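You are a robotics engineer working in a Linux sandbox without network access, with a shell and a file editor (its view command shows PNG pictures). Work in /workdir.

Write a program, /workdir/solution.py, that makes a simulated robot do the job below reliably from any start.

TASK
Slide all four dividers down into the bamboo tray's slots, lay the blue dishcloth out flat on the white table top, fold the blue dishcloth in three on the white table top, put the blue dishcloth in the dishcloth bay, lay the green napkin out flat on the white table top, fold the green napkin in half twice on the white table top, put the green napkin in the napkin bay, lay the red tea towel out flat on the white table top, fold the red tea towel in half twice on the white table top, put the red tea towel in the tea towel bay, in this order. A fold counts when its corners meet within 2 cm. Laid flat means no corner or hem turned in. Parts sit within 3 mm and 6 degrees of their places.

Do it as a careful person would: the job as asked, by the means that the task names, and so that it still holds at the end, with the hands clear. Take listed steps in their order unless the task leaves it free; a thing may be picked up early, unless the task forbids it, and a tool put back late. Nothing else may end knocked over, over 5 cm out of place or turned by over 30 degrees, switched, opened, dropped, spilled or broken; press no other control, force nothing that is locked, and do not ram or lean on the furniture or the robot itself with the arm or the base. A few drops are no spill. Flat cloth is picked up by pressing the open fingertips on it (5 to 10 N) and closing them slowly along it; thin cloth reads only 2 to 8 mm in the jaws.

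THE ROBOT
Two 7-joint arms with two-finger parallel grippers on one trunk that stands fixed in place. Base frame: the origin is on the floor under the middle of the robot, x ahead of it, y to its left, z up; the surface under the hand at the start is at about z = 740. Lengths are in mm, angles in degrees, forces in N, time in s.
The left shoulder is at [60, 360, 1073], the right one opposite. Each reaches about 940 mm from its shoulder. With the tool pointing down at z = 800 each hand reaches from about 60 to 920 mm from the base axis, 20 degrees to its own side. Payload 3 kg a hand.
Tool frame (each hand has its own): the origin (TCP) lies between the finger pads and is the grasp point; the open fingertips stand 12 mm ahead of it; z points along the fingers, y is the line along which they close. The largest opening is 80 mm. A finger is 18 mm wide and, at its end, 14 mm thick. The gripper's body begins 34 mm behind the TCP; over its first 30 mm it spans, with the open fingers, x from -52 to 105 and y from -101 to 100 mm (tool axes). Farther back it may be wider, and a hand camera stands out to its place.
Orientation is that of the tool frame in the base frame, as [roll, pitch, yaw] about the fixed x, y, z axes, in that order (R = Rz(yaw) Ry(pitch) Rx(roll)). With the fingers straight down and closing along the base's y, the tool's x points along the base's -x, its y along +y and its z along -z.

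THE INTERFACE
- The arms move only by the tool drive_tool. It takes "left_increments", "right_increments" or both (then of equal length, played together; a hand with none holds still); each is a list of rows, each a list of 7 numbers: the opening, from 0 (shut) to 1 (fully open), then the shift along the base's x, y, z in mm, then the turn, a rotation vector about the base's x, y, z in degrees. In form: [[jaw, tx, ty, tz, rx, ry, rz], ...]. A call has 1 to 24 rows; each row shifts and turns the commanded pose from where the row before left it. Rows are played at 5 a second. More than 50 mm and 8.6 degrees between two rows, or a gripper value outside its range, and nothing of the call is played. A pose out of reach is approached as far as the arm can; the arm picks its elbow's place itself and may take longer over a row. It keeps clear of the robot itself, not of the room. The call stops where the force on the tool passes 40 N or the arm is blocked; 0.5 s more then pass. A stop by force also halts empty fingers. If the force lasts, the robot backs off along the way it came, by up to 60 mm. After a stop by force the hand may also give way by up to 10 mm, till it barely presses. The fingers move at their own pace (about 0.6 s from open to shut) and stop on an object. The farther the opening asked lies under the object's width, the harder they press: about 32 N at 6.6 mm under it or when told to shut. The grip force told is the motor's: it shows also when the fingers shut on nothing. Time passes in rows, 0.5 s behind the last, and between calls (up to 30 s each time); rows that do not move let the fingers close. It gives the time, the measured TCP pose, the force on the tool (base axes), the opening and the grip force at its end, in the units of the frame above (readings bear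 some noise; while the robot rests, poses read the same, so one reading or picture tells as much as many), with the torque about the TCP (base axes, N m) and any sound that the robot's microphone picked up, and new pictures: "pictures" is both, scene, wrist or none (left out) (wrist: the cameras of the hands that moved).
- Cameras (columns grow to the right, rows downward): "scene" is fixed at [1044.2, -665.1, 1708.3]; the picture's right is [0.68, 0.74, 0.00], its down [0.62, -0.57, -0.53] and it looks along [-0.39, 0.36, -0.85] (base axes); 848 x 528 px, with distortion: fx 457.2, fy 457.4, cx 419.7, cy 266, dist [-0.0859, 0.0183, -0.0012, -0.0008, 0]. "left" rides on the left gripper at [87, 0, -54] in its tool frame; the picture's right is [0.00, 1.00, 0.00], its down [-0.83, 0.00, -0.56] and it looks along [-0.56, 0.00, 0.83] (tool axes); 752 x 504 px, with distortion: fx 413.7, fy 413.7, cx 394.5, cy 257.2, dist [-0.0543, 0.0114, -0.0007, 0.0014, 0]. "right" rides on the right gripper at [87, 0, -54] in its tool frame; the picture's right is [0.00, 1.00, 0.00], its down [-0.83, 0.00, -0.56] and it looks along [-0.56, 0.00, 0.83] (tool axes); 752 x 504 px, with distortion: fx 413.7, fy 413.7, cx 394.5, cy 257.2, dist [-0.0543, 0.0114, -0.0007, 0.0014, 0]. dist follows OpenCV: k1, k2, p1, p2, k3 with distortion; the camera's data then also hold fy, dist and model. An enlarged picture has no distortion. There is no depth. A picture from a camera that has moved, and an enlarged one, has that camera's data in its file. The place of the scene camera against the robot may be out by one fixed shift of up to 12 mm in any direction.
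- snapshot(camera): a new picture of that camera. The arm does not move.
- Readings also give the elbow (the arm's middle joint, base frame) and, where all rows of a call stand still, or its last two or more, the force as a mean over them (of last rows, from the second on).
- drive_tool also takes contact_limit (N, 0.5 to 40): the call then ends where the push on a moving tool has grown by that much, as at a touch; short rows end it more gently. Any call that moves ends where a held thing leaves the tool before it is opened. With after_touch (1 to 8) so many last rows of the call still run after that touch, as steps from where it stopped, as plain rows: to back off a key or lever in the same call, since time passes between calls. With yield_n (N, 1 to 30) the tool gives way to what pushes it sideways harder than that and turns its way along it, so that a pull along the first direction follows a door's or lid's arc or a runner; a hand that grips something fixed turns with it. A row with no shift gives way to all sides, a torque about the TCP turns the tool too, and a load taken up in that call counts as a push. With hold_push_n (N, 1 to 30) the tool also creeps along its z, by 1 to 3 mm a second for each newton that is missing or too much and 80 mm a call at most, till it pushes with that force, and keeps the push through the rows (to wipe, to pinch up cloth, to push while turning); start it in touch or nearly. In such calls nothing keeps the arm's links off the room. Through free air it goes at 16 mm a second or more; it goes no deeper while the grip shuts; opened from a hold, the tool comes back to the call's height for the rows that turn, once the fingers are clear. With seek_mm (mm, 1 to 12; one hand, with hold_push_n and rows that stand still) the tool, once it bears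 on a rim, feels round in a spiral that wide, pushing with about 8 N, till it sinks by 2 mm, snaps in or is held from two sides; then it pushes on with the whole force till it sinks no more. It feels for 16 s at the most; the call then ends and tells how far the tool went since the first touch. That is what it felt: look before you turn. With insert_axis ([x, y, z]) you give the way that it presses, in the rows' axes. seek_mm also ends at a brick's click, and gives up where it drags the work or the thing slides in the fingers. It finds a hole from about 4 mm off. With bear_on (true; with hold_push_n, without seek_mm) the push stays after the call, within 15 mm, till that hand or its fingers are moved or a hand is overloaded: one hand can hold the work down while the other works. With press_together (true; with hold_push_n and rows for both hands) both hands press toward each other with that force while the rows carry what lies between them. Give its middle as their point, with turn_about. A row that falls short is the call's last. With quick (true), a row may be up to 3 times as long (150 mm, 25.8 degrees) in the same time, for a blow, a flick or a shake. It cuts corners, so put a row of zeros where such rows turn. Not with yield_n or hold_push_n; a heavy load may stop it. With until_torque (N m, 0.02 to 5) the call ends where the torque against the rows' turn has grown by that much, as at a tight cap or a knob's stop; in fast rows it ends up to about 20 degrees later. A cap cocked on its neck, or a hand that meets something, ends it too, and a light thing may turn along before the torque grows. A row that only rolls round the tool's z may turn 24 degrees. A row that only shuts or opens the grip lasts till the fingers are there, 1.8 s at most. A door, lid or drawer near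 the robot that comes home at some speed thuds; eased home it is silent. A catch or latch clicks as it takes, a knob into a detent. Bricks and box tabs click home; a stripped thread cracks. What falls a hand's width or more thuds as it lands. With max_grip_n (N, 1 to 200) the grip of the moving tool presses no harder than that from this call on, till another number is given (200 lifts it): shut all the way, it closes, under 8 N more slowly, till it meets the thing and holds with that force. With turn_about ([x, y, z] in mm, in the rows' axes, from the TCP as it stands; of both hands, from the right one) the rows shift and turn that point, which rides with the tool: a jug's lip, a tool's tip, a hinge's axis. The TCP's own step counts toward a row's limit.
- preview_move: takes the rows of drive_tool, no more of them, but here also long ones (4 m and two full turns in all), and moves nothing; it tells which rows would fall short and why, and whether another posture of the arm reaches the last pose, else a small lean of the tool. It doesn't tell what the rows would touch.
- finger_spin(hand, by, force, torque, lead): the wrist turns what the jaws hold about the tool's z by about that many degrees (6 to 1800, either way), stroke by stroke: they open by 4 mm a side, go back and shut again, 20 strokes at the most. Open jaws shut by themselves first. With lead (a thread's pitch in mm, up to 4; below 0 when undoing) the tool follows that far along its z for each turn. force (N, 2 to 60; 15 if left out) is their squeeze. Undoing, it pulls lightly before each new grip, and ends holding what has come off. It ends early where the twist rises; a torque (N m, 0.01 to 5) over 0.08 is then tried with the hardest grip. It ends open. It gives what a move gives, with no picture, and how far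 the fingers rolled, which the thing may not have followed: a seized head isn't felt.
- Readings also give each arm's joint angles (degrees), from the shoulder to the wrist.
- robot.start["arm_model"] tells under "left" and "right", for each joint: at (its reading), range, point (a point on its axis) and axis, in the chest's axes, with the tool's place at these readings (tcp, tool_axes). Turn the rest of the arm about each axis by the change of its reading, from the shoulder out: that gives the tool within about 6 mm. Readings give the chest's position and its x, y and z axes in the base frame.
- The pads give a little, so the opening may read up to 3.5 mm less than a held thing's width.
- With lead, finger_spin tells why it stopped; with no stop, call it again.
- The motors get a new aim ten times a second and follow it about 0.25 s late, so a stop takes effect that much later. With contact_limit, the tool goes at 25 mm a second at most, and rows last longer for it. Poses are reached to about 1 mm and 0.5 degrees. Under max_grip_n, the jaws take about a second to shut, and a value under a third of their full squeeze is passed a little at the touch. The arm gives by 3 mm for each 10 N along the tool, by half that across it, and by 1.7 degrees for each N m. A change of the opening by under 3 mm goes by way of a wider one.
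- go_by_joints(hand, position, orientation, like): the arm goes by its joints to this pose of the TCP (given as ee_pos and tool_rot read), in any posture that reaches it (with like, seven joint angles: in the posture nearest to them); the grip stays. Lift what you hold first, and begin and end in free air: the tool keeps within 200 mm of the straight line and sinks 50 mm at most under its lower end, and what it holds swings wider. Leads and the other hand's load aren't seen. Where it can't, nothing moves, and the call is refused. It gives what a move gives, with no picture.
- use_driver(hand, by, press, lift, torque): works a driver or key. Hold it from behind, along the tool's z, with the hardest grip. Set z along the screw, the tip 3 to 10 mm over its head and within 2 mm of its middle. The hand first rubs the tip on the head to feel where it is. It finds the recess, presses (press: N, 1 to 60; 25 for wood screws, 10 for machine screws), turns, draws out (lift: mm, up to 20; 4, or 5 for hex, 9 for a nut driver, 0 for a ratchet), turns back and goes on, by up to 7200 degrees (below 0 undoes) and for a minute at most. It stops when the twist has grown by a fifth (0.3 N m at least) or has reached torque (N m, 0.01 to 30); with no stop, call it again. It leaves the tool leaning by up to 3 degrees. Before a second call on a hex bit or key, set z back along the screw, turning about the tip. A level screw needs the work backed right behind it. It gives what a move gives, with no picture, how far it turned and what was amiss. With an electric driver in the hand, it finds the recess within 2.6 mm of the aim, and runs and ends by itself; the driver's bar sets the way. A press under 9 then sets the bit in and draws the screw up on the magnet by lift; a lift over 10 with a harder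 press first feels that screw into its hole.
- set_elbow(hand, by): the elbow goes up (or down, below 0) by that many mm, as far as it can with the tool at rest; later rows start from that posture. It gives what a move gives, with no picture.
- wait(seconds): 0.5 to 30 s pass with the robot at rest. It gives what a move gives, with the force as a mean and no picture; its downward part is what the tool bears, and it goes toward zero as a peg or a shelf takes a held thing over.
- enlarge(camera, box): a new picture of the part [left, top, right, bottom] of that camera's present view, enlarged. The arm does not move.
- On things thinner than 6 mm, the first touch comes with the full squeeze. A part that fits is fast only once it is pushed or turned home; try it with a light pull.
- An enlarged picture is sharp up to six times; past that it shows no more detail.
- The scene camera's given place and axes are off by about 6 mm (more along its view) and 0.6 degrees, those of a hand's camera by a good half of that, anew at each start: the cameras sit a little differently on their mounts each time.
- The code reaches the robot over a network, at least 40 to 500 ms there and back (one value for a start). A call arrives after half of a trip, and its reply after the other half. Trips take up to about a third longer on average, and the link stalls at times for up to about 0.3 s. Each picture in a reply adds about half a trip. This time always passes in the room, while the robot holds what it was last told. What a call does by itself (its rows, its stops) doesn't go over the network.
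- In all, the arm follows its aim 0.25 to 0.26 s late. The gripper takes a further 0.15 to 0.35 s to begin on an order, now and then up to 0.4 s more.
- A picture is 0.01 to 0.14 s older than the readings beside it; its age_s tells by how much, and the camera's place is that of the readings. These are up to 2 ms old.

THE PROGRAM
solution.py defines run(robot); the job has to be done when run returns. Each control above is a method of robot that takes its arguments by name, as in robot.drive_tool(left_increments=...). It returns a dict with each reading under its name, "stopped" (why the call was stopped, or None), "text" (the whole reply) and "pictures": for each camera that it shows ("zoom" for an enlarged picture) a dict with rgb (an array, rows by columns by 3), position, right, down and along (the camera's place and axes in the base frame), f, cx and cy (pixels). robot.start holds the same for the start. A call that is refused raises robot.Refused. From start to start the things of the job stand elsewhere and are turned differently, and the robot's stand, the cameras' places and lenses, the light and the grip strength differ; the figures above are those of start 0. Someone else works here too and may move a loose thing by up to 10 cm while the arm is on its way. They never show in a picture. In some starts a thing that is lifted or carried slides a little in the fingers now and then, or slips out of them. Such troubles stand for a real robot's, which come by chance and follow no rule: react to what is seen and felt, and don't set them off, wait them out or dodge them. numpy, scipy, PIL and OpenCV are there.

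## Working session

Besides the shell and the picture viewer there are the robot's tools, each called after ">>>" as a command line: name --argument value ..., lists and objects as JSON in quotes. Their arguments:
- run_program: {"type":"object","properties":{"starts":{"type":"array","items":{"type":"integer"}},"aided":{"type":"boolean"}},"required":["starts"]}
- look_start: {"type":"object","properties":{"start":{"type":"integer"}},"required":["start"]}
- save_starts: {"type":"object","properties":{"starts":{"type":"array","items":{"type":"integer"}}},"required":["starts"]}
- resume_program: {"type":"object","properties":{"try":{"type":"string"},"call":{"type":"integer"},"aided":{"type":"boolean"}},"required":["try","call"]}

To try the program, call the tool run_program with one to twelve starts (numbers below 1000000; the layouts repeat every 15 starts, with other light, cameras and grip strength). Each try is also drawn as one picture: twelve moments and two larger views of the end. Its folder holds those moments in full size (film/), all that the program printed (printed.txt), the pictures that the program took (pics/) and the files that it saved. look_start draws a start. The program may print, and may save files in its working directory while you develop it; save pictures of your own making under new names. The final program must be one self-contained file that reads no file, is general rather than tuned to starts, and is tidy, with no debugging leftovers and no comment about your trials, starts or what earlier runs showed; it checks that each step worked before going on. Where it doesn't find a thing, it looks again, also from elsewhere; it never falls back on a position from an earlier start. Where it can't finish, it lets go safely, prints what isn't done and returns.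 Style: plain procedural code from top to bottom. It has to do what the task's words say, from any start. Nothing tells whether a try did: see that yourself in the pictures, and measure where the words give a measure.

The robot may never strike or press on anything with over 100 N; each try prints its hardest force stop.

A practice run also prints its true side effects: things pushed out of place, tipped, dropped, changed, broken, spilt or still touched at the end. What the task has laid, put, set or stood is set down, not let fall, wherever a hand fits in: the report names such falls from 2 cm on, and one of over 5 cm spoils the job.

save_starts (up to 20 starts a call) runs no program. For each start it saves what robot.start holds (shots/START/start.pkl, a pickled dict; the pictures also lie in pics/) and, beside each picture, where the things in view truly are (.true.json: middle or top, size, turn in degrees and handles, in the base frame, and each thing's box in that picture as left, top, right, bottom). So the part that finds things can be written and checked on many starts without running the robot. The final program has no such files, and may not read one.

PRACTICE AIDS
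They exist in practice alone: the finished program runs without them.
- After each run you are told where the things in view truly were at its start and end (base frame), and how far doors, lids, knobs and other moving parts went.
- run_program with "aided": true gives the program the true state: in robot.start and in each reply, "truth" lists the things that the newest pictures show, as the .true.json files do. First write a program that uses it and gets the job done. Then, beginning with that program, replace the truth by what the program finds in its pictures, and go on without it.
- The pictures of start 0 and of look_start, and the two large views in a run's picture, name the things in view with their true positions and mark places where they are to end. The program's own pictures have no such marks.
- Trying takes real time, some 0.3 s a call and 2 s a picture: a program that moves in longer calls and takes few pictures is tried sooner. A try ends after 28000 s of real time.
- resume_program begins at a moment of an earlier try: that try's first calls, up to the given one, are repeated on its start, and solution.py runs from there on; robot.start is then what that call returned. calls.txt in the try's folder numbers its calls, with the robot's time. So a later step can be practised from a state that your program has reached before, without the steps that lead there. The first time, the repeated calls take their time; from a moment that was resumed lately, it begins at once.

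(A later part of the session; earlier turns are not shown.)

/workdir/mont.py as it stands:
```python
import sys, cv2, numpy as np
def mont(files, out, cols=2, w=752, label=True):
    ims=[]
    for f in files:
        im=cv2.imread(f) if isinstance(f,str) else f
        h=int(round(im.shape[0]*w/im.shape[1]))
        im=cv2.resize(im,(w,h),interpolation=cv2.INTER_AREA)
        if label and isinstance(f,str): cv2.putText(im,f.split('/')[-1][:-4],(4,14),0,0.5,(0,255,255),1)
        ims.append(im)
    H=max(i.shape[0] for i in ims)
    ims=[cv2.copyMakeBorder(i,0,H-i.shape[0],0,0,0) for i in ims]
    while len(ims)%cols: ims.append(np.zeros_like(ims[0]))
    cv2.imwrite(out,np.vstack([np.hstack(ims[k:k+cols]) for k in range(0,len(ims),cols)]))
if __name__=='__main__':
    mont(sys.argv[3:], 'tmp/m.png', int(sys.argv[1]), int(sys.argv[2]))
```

View /workdir/tmp/m.png

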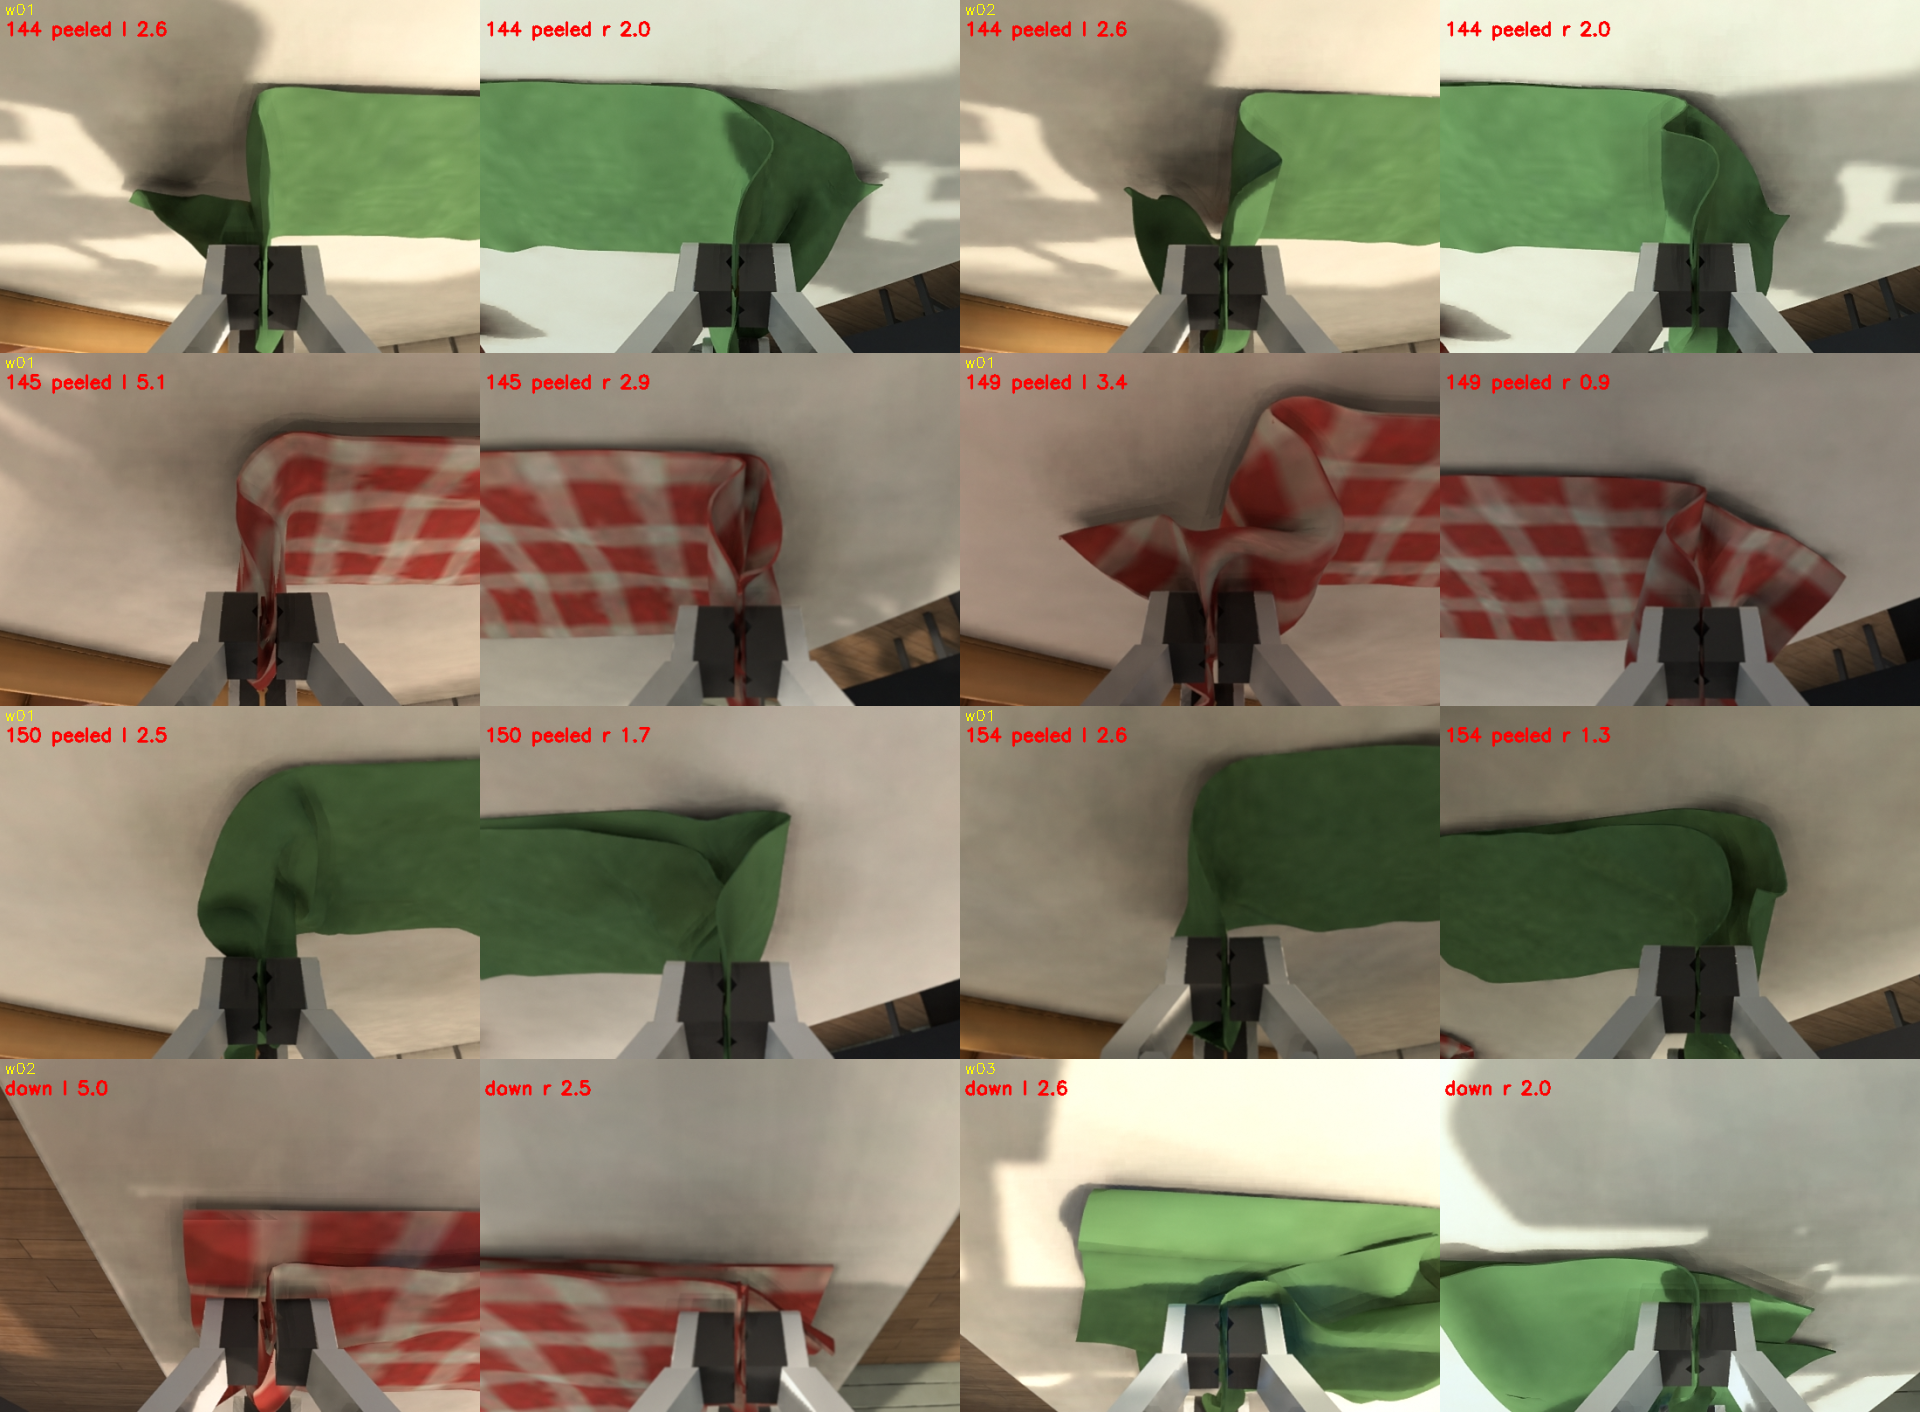

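```bash
cd /workdir; cat > tmp/f1.py <<'E'
import glob,re
for f in sorted(glob.glob('runs/03[1-6]_start*/notes.txt')):
    L=open(f).read().split('\n'); cloth=''
    for i,l in enumerate(L):
        if 'CLOTH' in l: cloth=l.split()[3]
        if re.search(r'shot \d+ flat >',l) and cloth!='blue':
            prev=[x for x in L[max(i-5,0):i]]
            a=[x for x in prev if 'across' in x]; p=[x for x in prev if '] pinch' in x]; d=[x for x in prev if '] down' in x]
            print(f[5:17],cloth, re.findall(r'\[[\d., ]+\]',p[-1])[1:] if p else '', a[-1].split('across')[1][:12] if a else '', l.split('shot')[1].replace('area','').split(' at ')[0], re.findall(r'\[[-\d. ]+\]',l)[-2:])
E
python3 tmp/f1.py
```

```text
031_start100 green ['[42, 753.6, 2.2]', '[42, 753.7, 4.2]']   11 flat > folded once  31951 ['[253.  128.9 254.5 122.7]', '[3.5 2.3]']
031_start103 green ['[42, 753.5, 1.9]', '[42, 753.7, 3.8]']   15 flat > folded once  31515 ['[124.5 252.3 126.3 251.3]', '[3.6 3. ]']
031_start104 red ['[42, 753.8, 2.4]', '[42, 753.9, 2.7]']   21 flat > folded once  49015 ['[131.1 373.6 131.6 373. ]', '[3.6 3.8]']
032_start108 red ['[42, 754.0, 3.9]', '[42, 753.9, 4.5]']   39 flat > folded once  49124 ['[375.8 129.6 374.7 133. ]', '[4.8 6.8]']
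032_start109 red ['[42, 753.9, 2.6]', '[42, 753.9, 2.9]']   36 flat > folded once  49295 ['[380.7 130.7 373.8 130.7]', '[ 8.1 11. ]']
032_start111 red ['[42, 753.9, 2.7]', '[42, 753.8, 2.4]']   39 flat > folded once  50816 ['[133.3 380.7 133.1 380.4]', '[4.9 4.3]']
032_start112 green ['[42, 753.7, 2.0]', '[42, 753.5, 1.9]']   27 flat > folded once  30910 ['[121.3 250.7 123.8 253.6]', '[2.7 1.8]']
032_start112 red ['[42, 756.5, 2.2]', '[42, 753.8, 2.3]']   42 flat > crumpled  48579 ['[380.3 131.6 368.9 131. ]', '[10.5 14.7]']
032_start112 red ['[42, 753.9, 4.9]', '[42, 754.0, 2.3]']   49 flat > folded once  47683 ['[131.6 375.1 125.2 370.4]', '[6.4 5.7]']
032_start113 green ['[42, 753.6, 2.1]', '[42, 753.7, 4.6]']   18 flat > crumpled  32571 ['[124.9 265.5 128.4 252.5]', '[ 9.3 10.3]']
032_start114 green ['[42, 753.7, 2.5]', '[42, 753.4, 2.1]']   24 flat > folded once  31597 ['[250.6 126.7 251.5 125.4]', '[2.5 1.8]']
032_start116 red ['[42, 753.8, 2.4]', '[42, 753.9, 4.1]']   44 flat > folded once  49548 ['[377.9 129.  378.  133.8]', '[5.  6.7]']
032_start117 red ['[42, 754.0, 2.6]', '[42, 754.0, 2.3]']   36 flat > crumpled  49676 ['[382.2 131.4 376.7 130.4]', '[5.4 7.3]']
032_start118 red ['[42, 756.4, 3.5]', '[42, 753.8, 2.5]']   33 flat > folded once  48349 ['[131.3 380.2 133.4 360.6]', '[6.6 9.7]']
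032_start118 red ['[42, 753.9, 4.5]', '[42, 753.8, 4.7]']   41 flat > folded once  49184 ['[130.5 376.5 131.9 370.1]', '[6.6 4. ]']
033_start120 green ['[42, 753.6, 1.9]', '[42, 753.6, 1.9]']  [2.1, 1.9]   12 flat > folded once  32524 ['[255.1 126.3 254.6 128.9]', '[3.7 2.5]']
033_start121 red ['[42, 753.8, 2.4]', '[42, 753.8, 2.5]']  [2.4, 2.2]   10 flat > folded once  50218 ['[131.7 378.3 135.2 374.6]', '[4.7 6.3]']
033_start122 green ['[42, 753.9, 1.9]', '[42, 765.6, 2.2]']  [1.9, 2.2]   6 flat > folded once  32194 ['[257.5 125.8 253.3 126.6]', '[4.2 6.2]']
033_start124 green ['[42, 753.9, 2.0]', '[42, 753.7, 1.8]']  [2.0, 1.8]   11 flat > folded once  31172 ['[259.6 127.1 252.6 123.2]', '[14.5 11.3]']
033_start126 green ['[42, 753.7, 2.1]', '[42, 753.6, 2.3]']  [2.1, 2.3]   17 flat > folded once  31408 ['[127.3 254.3 123.5 248.1]', '[6.8 7.8]']
033_start127 red ['[42, 756.6, 2.1]', '[42, 754.2, 4.6]']  [1.9, 2.0]   15 flat > crumpled  49355 ['[387.8 130.7 361.  137.5]', '[14.5 23.8]']
033_start128 green ['[42, 753.8, 3.8]', '[42, 753.8, 4.6]']  [1.9, 2.1]   16 flat > crumpled  30389 ['[273.4 124.3 253.5 111.5]', '[12.1 12. ]']
034_start132 green ['[42, 753.6, 1.3]', '[42, 753.8, 1.2]']  [1.3, 1.2]   6 flat > folded once  29622 ['[109.  256.7 129.8 246.8]', '[ 8.8 11.6]']
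034_start132 green ['[42, 753.6, 1.9]', '[42, 753.6, 1.8]']  [1.9, 1.8]   19 flat > folded once  29807 ['[256.1 131.4 242.6 111.3]', '[7.9 9.2]']
034_start134 green ['[42, 753.5, 2.1]', '[42, 753.3, 1.8]']  [2.1, 1.8]   16 flat > folded once  32216 ['[125.5 257.4 126.5 253.7]', '[2.8 1.9]']
034_start136 green ['[42, 753.6, 4.1]', '[42, 753.6, 2.3]']  [2.0, 2.3]   8 flat > folded once  32168 ['[126.7 254.8 125.6 255.3]', '[2.2 2.4]']
034_start138 green ['[42, 753.6, 2.1]', '[42, 753.6, 2.1]']  [2.1, 2.1]   6 flat > folded once  31968 ['[127.8 258.4 122.7 251.6]', '[5.7 7.6]']
034_start139 red ['[42, 756.3, 2.1]', '[42, 754.0, 2.4]']  [2.1, 2.4]   8 flat > folded once  50288 ['[377.3 132.1 377.4 134.3]', '[4.3 4. ]']
034_start142 green ['[42, 753.5, 3.4]', '[42, 753.6, 1.4]']  [2.0, 1.4]   17 flat > folded once  31129 ['[121.3 259.1 124.7 248.6]', '[4.9 5. ]']
036_start144 green ['[42, 753.8, 1.9]', '[42, 753.5, 4.1]']  [1.9, 2.4]   7 flat > folded once  31507 ['[252.9 123.  252.6 126.2]', '[1.9 2.6]']
036_start145 red ['[42, 756.1, 2.4]', '[42, 754.0, 4.8]']  [2.4, 2.5]   13 flat > folded once  47868 ['[375.6 131.1 368.4 127. ]', '[ 8.4 10.7]']
036_start147 red ['[42, 753.8, 1.1]', '[42, 754.0, 4.8]']  [0.5, 2.3]   6 flat > crumpled  68177 ['[196.8 271.  276.2 376.1]', '[23.5 41. ]']
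036_start149 red ['[42, 754.0, 2.6]', '[42, 753.8, 3.1]']  [2.6, 2.2]   6 flat > folded once  48616 ['[128.4 377.2 132.2 371. ]', '[6.7 6.7]']
036_start150 green ['[42, 753.5, 1.6]', '[42, 753.7, 5.4]']  [1.6, 2.0]   9 flat > folded once  30709 ['[253.8 123.  246.3 124.7]', '[8.2 9.7]']
036_start151 red ['[42, 754.0, 5.3]', '[42, 754.0, 4.7]']  [1.8, 2.3]   6 flat > crumpled  47862 ['[123.3 389.5 136.6 370.3]', '[17.2 24.9]']
036_start152 green ['[42, 753.7, 1.8]', '[42, 753.6, 1.5]']  [1.8, 1.5]   5 flat > crumpled  31325 ['[122.6 271.6 121.8 256.7]', '[12.5 14.1]']
036_start154 green ['[42, 753.6, 2.0]', '[42, 753.7, 1.3]']  [2.0, 1.3]   8 flat > folded once  31102 ['[258.7 126.5 239.8 125.9]', '[11.1 11.2]']
```

```bash
cd /workdir; grep -E "shot [0-9]+ (take [0-9]+ (0\.9|1\.0)|draw (0\.9|1\.0))" runs/036_start*/notes.txt | cut -c10-190; fs=$(grep -E "shot [0-9]+ (take [0-9]+ (0\.9|1\.0)|draw (0\.9|1\.0))" runs/036_start*/notes.txt | awk -F'[: ]' '{d=$1; sub("/notes.txt","",d); printf "%s/r%02d.png ", d, $5}'); python3 mont.py 5 380 $fs; grep -h calibrated runs/036_start1{49,51,53}/notes.txt
```

```text
start144/notes.txt:[134 289] shot 4 take 1 0.96 area 60133 at [616.6  42.2] [248.8 233.  250.2 251.6] [6. 7.]
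start144/notes.txt:[303 691] shot 18 take 2 0.96 area 60049 at [617.3  83.5] [246.7 245.4 249.5 244.1] [13.7 20. ]
start147/notes.txt:[236 556] shot 9 draw 0.91 area 87631 at [629.9 -63.9] [386.5 230.7 330.2 274.9] [26.5 32.6]
start147/notes.txt:[242 570] shot 10 take 1 0.96 area 92480 at [642.2 -67.6] [383.  261.5 340.7 264.2] [30.4 38.1]
start149/notes.txt:[258 610] shot 13 draw 1.00 area 96428 at [646.   43.7] [370.3 258.9 370.9 262.1] [6.9 9.9]
start149/notes.txt:[265 628] shot 14 take 1 1.01 area 97066 at [670.5  39.3] [373.  264.1 371.4 257.9] [ 7.9 10.6]
start149/notes.txt:[285 681] shot 16 draw 1.02 area 98561 at [651.7  64. ] [373.3 265.1 372.6 264.7] [ 7.9 10.6]
start149/notes.txt:[291 694] shot 17 take 2 1.02 area 98073 at [672.2  65.3] [370.8 265.9 371.7 263.6] [ 7.6 10.6]
start151/notes.txt:[252 614] shot 11 take 1 1.01 area 97363 at [618.2  -5. ] [264.9 370.1 262.7 370.3] [10.9 15.3]
start151/notes.txt:[273 663] shot 13 take 2 1.03 area 98606 at [618.5 -38.1] [265.2 375.8 266.  368.8] [10.1 14.9]
start153/notes.txt:[160 378] shot 5 draw 0.98 area 94531 at [633.   89.6] [346.8 261.1 383.2 259.9] [6.8 9. ]
start153/notes.txt:[166 392] shot 6 take 1 1.00 area 96309 at [644.3  95.6] [364.4 263.9 375.4 257.1] [4.3 1.8]
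start153/notes.txt:[175 407] shot 7 take 1 1.00 area 96088 at [644.6  95.9] [365.  262.2 373.  258.9] [2.9 2.3]
start155/notes.txt:[186 424] shot 7 take 1 0.91 area 88016 at [617.3  78.3] [268.8 313.7 254.3 377.2] [11.4 17.3]
start155/notes.txt:[207 479] shot 9 take 2 0.94 area 90215 at [622.9  49.2] [282.7 297.7 264.9 392.5] [17.6 22.2]
[13 31] calibrated [ 751.7 -453.9  740.    -0.2    0.     0. ] 551 [-0.8 -2.3  1.4 -0.4 -0.1  0.4] [0.24, 0.01] 460.0
[7 17] calibrated [ 752.2 -555.2  740.    -0.     0.     0. ] 615 [-1.5 -2.1 -0.2 -0.2 -0.  -0.3] [0.26, 0.01] 462.0
[7 17] calibrated [ 751.4 -453.7  740.     0.     0.     0. ] 536 [ 4.8 -3.7  2.4 -0.3  0.2  0.1] [0.28, 0.01] 460.0
```

View /workdir/tmp/m.png

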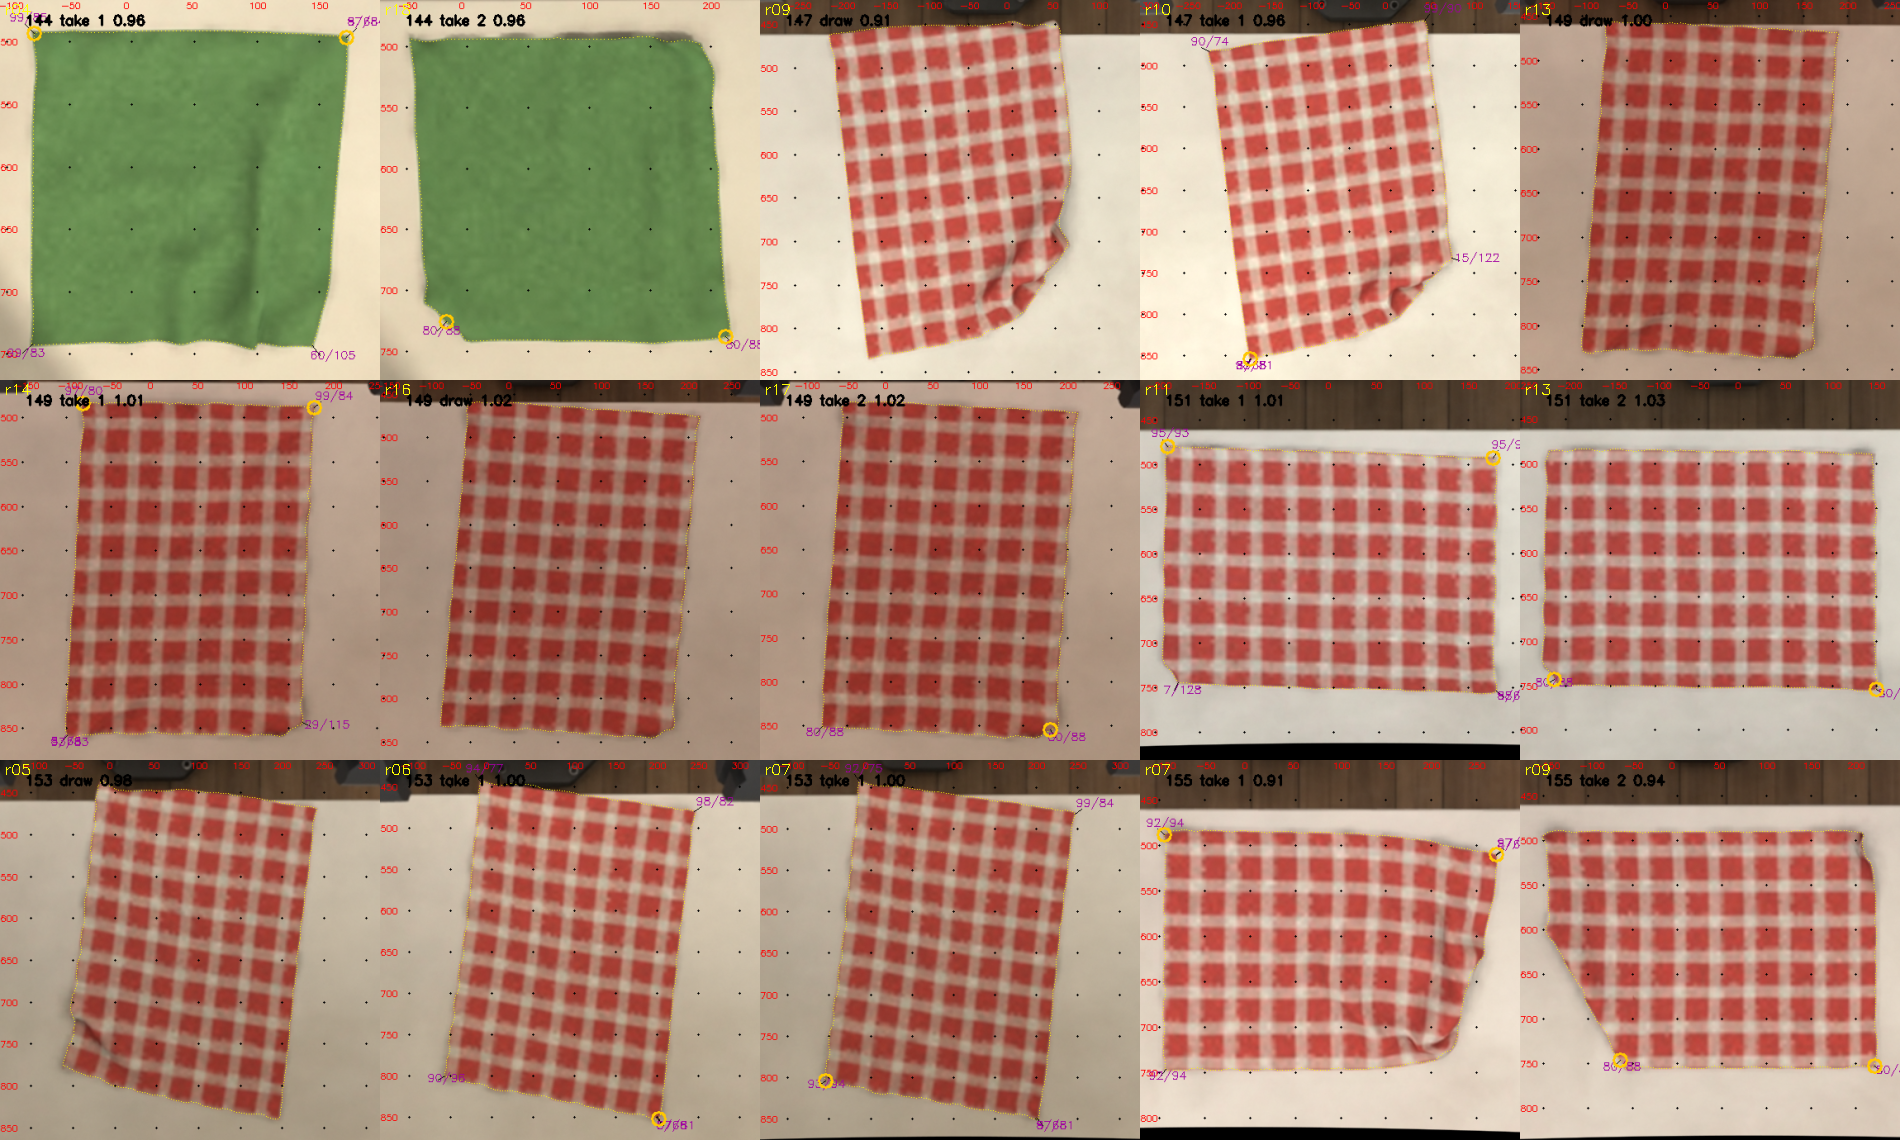

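```bash
cd /workdir; python3 mont.py 6 320 runs/036_start148/r0[2-9].png runs/036_start148/r1[0-3].png runs/036_start150/r0[2-7].png runs/036_start146/r0[2-9].png runs/036_start146/r1[0-3].png
```

```text
(no output)
```

View /workdir/tmp/m.png

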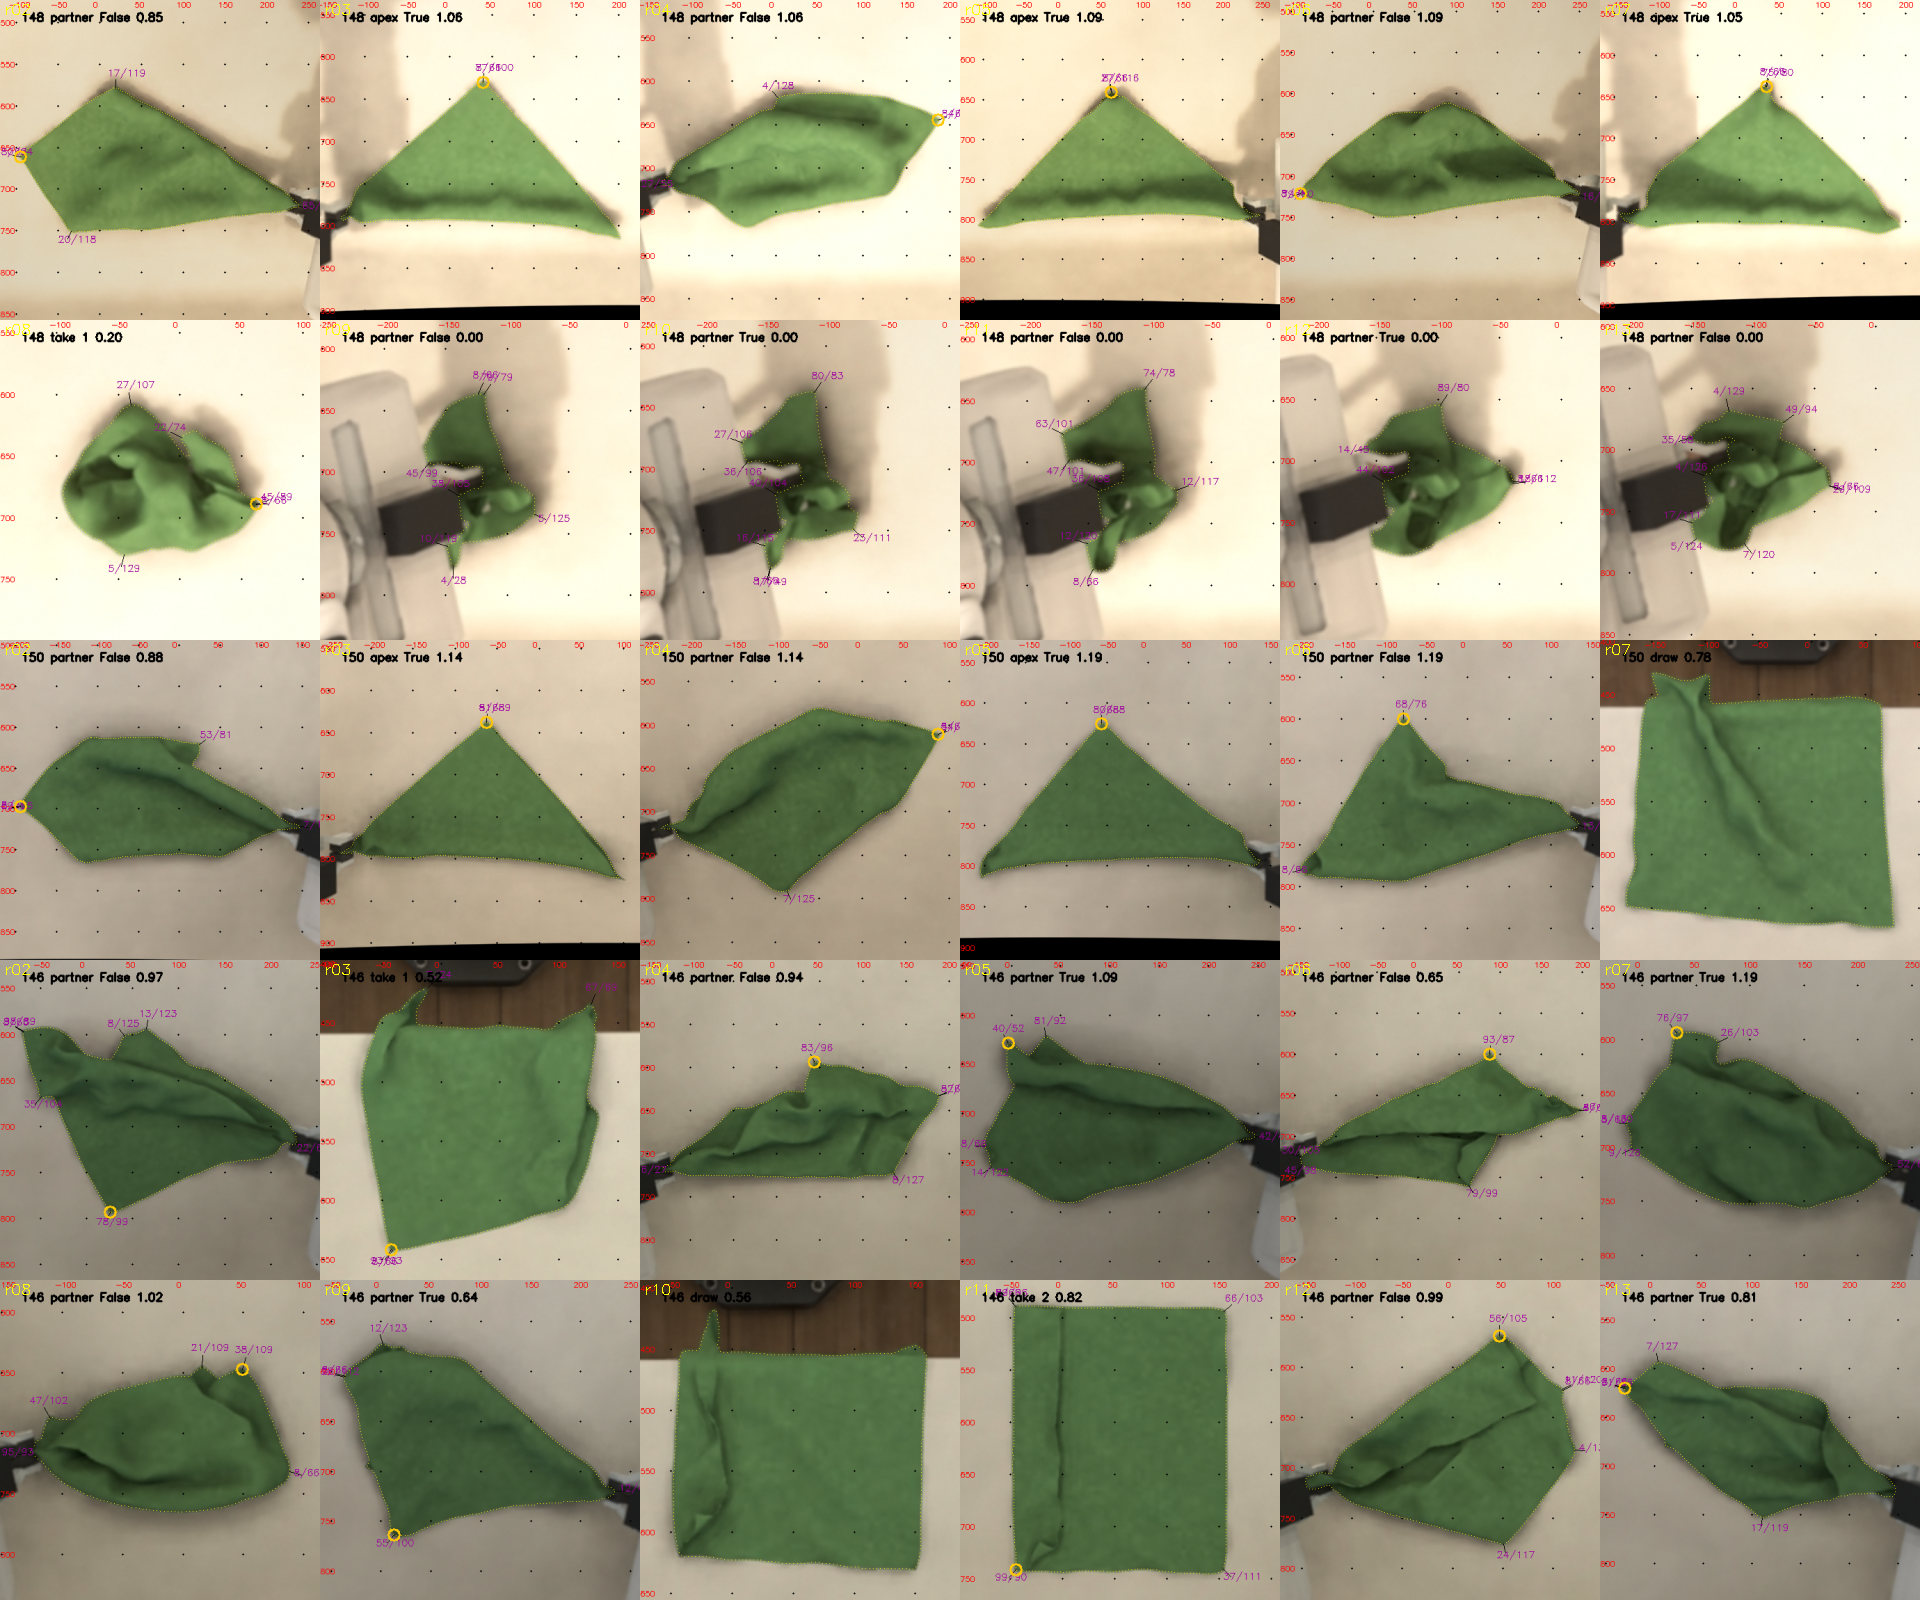

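```bash
cd /workdir; cat > tmp/ap.py <<'E'
import glob,re
rows=[]
for f in sorted(glob.glob('runs/0[23][0-9]_start*/notes.txt')):
    L=open(f).read().split('\n'); cloth=''
    for i,l in enumerate(L):
        if 'CLOTH' in l: cloth=l.split()[3]
        if re.search(r'shot \d+ apex True',l):
            nxt=[]
            for x in L[i+1:]:
                if ' shot ' in x: break
                nxt.append(x)
            g=lambda k:[x.split(k)[1] for x in nxt if '] '+k in x]
            p=g('pinch'); h=g('held'); s=g('stretched'); c=g('covered')
            rows.append((cloth,f[5:17],p[0] if p else '',h[0] if h else '',s[0][:24] if s else '',c[0] if c else ''))
for r in sorted(rows): print(*r)
E
python3 tmp/ap.py; grep -n "^def \|^[A-Z_]* =" src/c_wood.py; sed -n '/^def tray_shape/,/^def inside_tray/p' src/c_wood.py | head -70
```

```text
blue 033_start130  {'left': [49, 759.4, 4.0]}  {'left': [3.9, 9]}  165 153 [3.1, 4.2] stop  0.98 True
blue 033_start130  {'left': [49, 768.9, 3.1]}  {'left': [3.0, 0]}  177 203 [2.7, 4.6] stop  1.0 True
blue 033_start131  {'left': [49, 758.6, 6.9]}  {'left': [3.2, 0]}  189 183 [3.0, 4.5] stop  1.0 True
blue 033_start131  {'left': [49, 759.7, 6.1]}  {'left': [4.7, 9]}  162 153 [4.6, 3.6] stop  1.0 True
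blue 033_start131  {'left': [49, 760.5, 8.5]}  {'left': [4.5, 17]}  172 170 [4.5, 4.5] stop  1.0 True
green 033_start120  {'left': [42, 753.5, 2.2]}  {'left': [2.2, 0]}  188 181 [2.2, 2.1] stop  1.0 True
green 033_start122  {'left': [42, 754.0, 1.6]}  {'left': [1.6, 0]}  180 184 [1.6, 2.4] stop  1.0 True
green 033_start124  {'left': [42, 754.1, 3.5]}  {'left': [1.9, 0]}  208 197 [1.9, 1.8] stop  0.14 True
green 033_start124  {'left': [42, 754.3, 0.0]}  {'left': [0.0, 0]}  
green 033_start126  {'right': [42, 754.4, 2.0]}  {'right': [2.0, 0]}  174 182 [2.4, 2.0] stop  1.0 True
green 033_start128  {'left': [42, 754.0, 2.1]}  {'left': [2.1, 0]}  189 183 [0.0, 2.6] stop 
green 033_start128  {'left': [42, 754.4, 0.0]}  {'left': [0.0, 0]}  
green 033_start128  {'left': [42, 755.6, 5.2]}  {'left': [1.4, 9]}  163 172 [1.4, 2.5] stop  0.8 True
green 033_start128  {'right': [42, 754.1, 1.8]}  {'right': [1.7, 0]}  191 249 [1.9, 1.7] stop 
green 033_start128  {'right': [42, 754.3, 1.4]}  {'right': [1.8, 0]}  182 188 [1.9, 1.8] stop  0.99 True
green 034_start132    
green 034_start132  {'left': [42, 756.0, 1.9]}  {'left': [1.9, 17]}  157 167 [2.3, 2.7] stop  0.15 True
green 034_start132  {'right': [42, 753.8, 2.0]}  {'right': [2.0, 0]}  196 207 [2.4, 2.0] stop  0.98 True
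green 034_start134    
green 034_start134  {'left': [42, 755.4, 0.0]}  {'left': [0.0, 9]}  
green 034_start134  {'right': [42, 754.2, 0.3]}  {'right': [0.3, 0]}  
green 034_start134  {'right': [42, 755.1, 2.1]}  {'right': [2.1, 9]}  163 176 [2.2, 2.1] stop  1.0 True
green 034_start136  {'left': [42, 754.2, 3.2]}  {'left': [3.0, 0]}  190 181 [3.0, 2.2] stop  0.14 True
green 034_start138  {'left': [42, 753.6, 4.3]}  {'left': [1.8, 0]}  189 191 [1.4, 2.4] stop  1.0 True
green 034_start140    
green 034_start140  {'right': [42, 759.0, 3.9]}  {'right': [2.1, 0]}  202 216 [1.9, 2.1] stop  0.74 True
green 034_start142  {'right': [42, 753.5, 3.4]}  {'right': [1.6, 0]}  181 182 [3.5, 1.5] stop  1.0 True
green 034_start142  {'right': [42, 753.8, 2.0]}  {'right': [2.0, 0]}  186 182 [1.5, 2.0] stop  1.0 True
green 036_start144  {'left': [42, 754.0, 2.0]}  {'left': [2.0, 0]}  190 188 [1.9, 2.5] stop  1.0 True
green 036_start144  {'right': [42, 755.0, 1.8]}  {'right': [1.8, 9]}  170 170 [2.2, 1.8] stop  0.97 True
green 036_start146    
green 036_start148  {'left': [42, 754.1, 2.8]}  {'left': [2.8, 0]}  192 185 [2.8, 1.8] stop  0.29 True
green 036_start148  {'left': [42, 754.4, 2.9]}  {'left': [2.9, 0]}  175 188 [2.9, 2.4] stop  0.16 True
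green 036_start148  {'right': [42, 754.1, 5.1]}  {'right': [2.5, 0]}  183 180 [1.8, 2.5] stop  0.35 True
green 036_start150  {'left': [42, 754.1, 5.1]}  {'left': [2.9, 0]}  186 178 [2.8, 2.3] stop  0.37 True
green 036_start150  {'right': [42, 754.3, 4.2]}  {'right': [2.7, 0]}  206 197 [1.9, 2.7] stop  0.21 True
green 036_start152  {'left': [42, 754.2, 7.6]}  {'left': [7.3, 0]}  184 179 [1.9, 2.0] stop  0.99 True
green 036_start154  {'right': [42, 755.4, 2.4]}  {'right': [2.4, 9]}  184 174 [1.8, 2.6] stop  0.33 True
8:TRAY = [((-252, 252, -158, 158, 0, 5), is_bamboo), ((-252, 252, -158, -150, 0, 46), is_bamboo),
10:SLOTS = (-240.5, -113.5, 59.5, 240.0)
11:BAYS = {"blue dishcloth": (-177.0, 115.0), "green napkin": (-27.0, 161.0), "red tea towel": (150.0, 168.0)}
14:DIVIDER_SHAPES = [[((-149.5, 149.5, -6, 6, -20.5, 20.5), lambda logs, hue=hue: is_walnut(logs, hue))] for hue in (44, 49, 55)]
15:DIVIDER = DIVIDER_SHAPES[-1]
19:def axes_of(pose):
23:def placed(pose, points):
28:def own_axes(pose, points):
32:def distance_to(shape, pose, points):
38:def slot_offset(n):
42:def tray_shape():
47:def outline_points(shape, k, eye):
69:def measure_outline(view, shape, k, pose, reach):
95:def fit_outline(views, shape, pose, reaches, free=ON_TABLE, calibrate=False):
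126:def best_rectangle(score, box, step, length, width, rim, bearings):
144:def table_edge(views):
153:def search_tray(views):
162:def tray_is_pinned(points):
168:def inside_tray(points, margin=0.0):
173:def bars(cells, width, step):
195:def spine(pose):
199:def best_dividers(views, shape, guesses, reaches, free, least, known):
218:def standing_dividers(views, box, least=0.8):
228:def stray_dividers(views, shape, box, standing):
def tray_shape():
    """The tray with the dividers that sit in it."""
    return TRAY + [((slot_offset(n) - 6, slot_offset(n) + 6, -149.5, 149.5, 5, 46), is_walnut) for n in state["filled"]]


def outline_points(shape, k, eye):
    """Points on the edges of box k that are outlines from the eye: (places, edge directions, the box's middle there)."""
    limits = np.reshape(shape[k][0], (3, 2)).astype(float)
    found = []
    for a in range(3):
        b, c = (a + 1) % 3, (a + 2) % 3
        length = limits[a, 1] - limits[a, 0]
        for i, j in ((0, 0), (0, 1), (1, 0), (1, 1)):
            facing = [(eye[m] - limits[m, n]) * (2 * n - 1) > 0 for m, n in ((b, i), (c, j))]
            if facing[0] != facing[1] and length > 10:
                for t in np.linspace(limits[a, 0] + 3.5, limits[a, 1] - 3.5, int(max(5, length / 10))):
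                    p, middle = np.zeros(3), limits.mean(1)
                    p[[a, b, c]], middle[a] = (t, limits[b, i], limits[c, j]), t
                    found.append((p, np.eye(3)[a], middle))
    found = np.array(found)
    for box, _ in shape[:k] + shape[k + 1:]:
        with np.errstate(divide="ignore", invalid="ignore"):
            hits = (np.reshape(box, (3, 2)).T[:, None] + [[[-1.5]], [[1.5]]] - eye) / (found[:, 0] - eye)
        found = found[~(hits.min(0).max(1) < np.minimum(hits.max(0).min(1), 1.0))]
    return found[:, 0], found[:, 1], found[:, 2]


def measure_outline(view, shape, k, pose, reach):
    """Where the colour of box k ends near its expected outline: model points, their pixels, and the outward normals."""
    points, directions, middles = outline_points(shape, k, own_axes(pose, view["position"]))
    if not len(points):
        return np.zeros((0, 3)), np.zeros((0, 2)), np.zeros((0, 2))
    pixel = project(view, placed(pose, points))
    along = project(view, placed(pose, points + directions)) - pixel
    along /= np.maximum(np.linalg.norm(along, axis=1, keepdims=True), 1e-9)
    normal = along[:, ::-1] * [1, -1]
    normal *= np.sign(((pixel - project(view, placed(pose, middles))) * normal).sum(1, keepdims=True))
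    offsets = np.arange(-reach - 4, reach + 4.1, 0.5)
    lines = pixel[:, None] + offsets[None, :, None] * normal[:, None]
    colour = np.mean([sample(view["colour"], lines + m * along[:, None], 1) for m in (-2, -1, 0, 1, 2)], 0)
    usable, logs = sample(view["valid"], lines) > 0.99, np.log(colour)
    inside = shape[k][1](logs)
    edge = usable[:, :-16] & usable[:, 16:] & (inside[:, :-16] | inside[:, 3:-13]) & ~inside[:, 16:]
    step = np.linalg.norm(np.sqrt(colour[:, 6:-10]) - np.sqrt(colour[:, 10:-6]), axis=-1)
    strength = step * edge * (1 - 0.5 * (offsets[8:-8] / reach) ** 2)
    kept, best = np.flatnonzero(strength.max(1) > 0.04), strength.argmax(1)
    window = colour[kept[:, None], best[kept, None] + np.arange(3, 14)]
    change = window[:, :1] - window[:, -1:]
    share = np.clip(((window - window[:, -1:]) * change).sum(2) / np.maximum((change ** 2).sum(2), 1e-9), 0, 1)
    shifts = offsets[best[kept] + 3] + 0.5 * (share.sum(1) - 0.5)
    return points[kept], pixel[kept] + shifts[:, None] * normal[kept], normal[kept]


def fit_outline(views, shape, pose, reaches, free=ON_TABLE, calibrate=False):
    """Refine a pose on the pictures' edges. Gives the pose, the edge points that agree, and the camera's mount."""
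    start, free = np.r_[pose, np.zeros(6)], list(free) + list(range(6, 12)) * calibrate
    spread = np.array([20, 20, 10, 5, 5, 8, 2, 2, 2, 0.3, 0.3, 0.3])[free]
    best = start

    def changed(steps):
        values = start.copy()
        values[free] += steps * spread
        return values

    def mounted(values):
        return [remounted(v, values[6:]) for v in views] if calibrate else views

    def misses(steps):
        values = changed(steps)
        parts = [((project(v, placed(values, points)) - pixels) * normals).sum(1)
```

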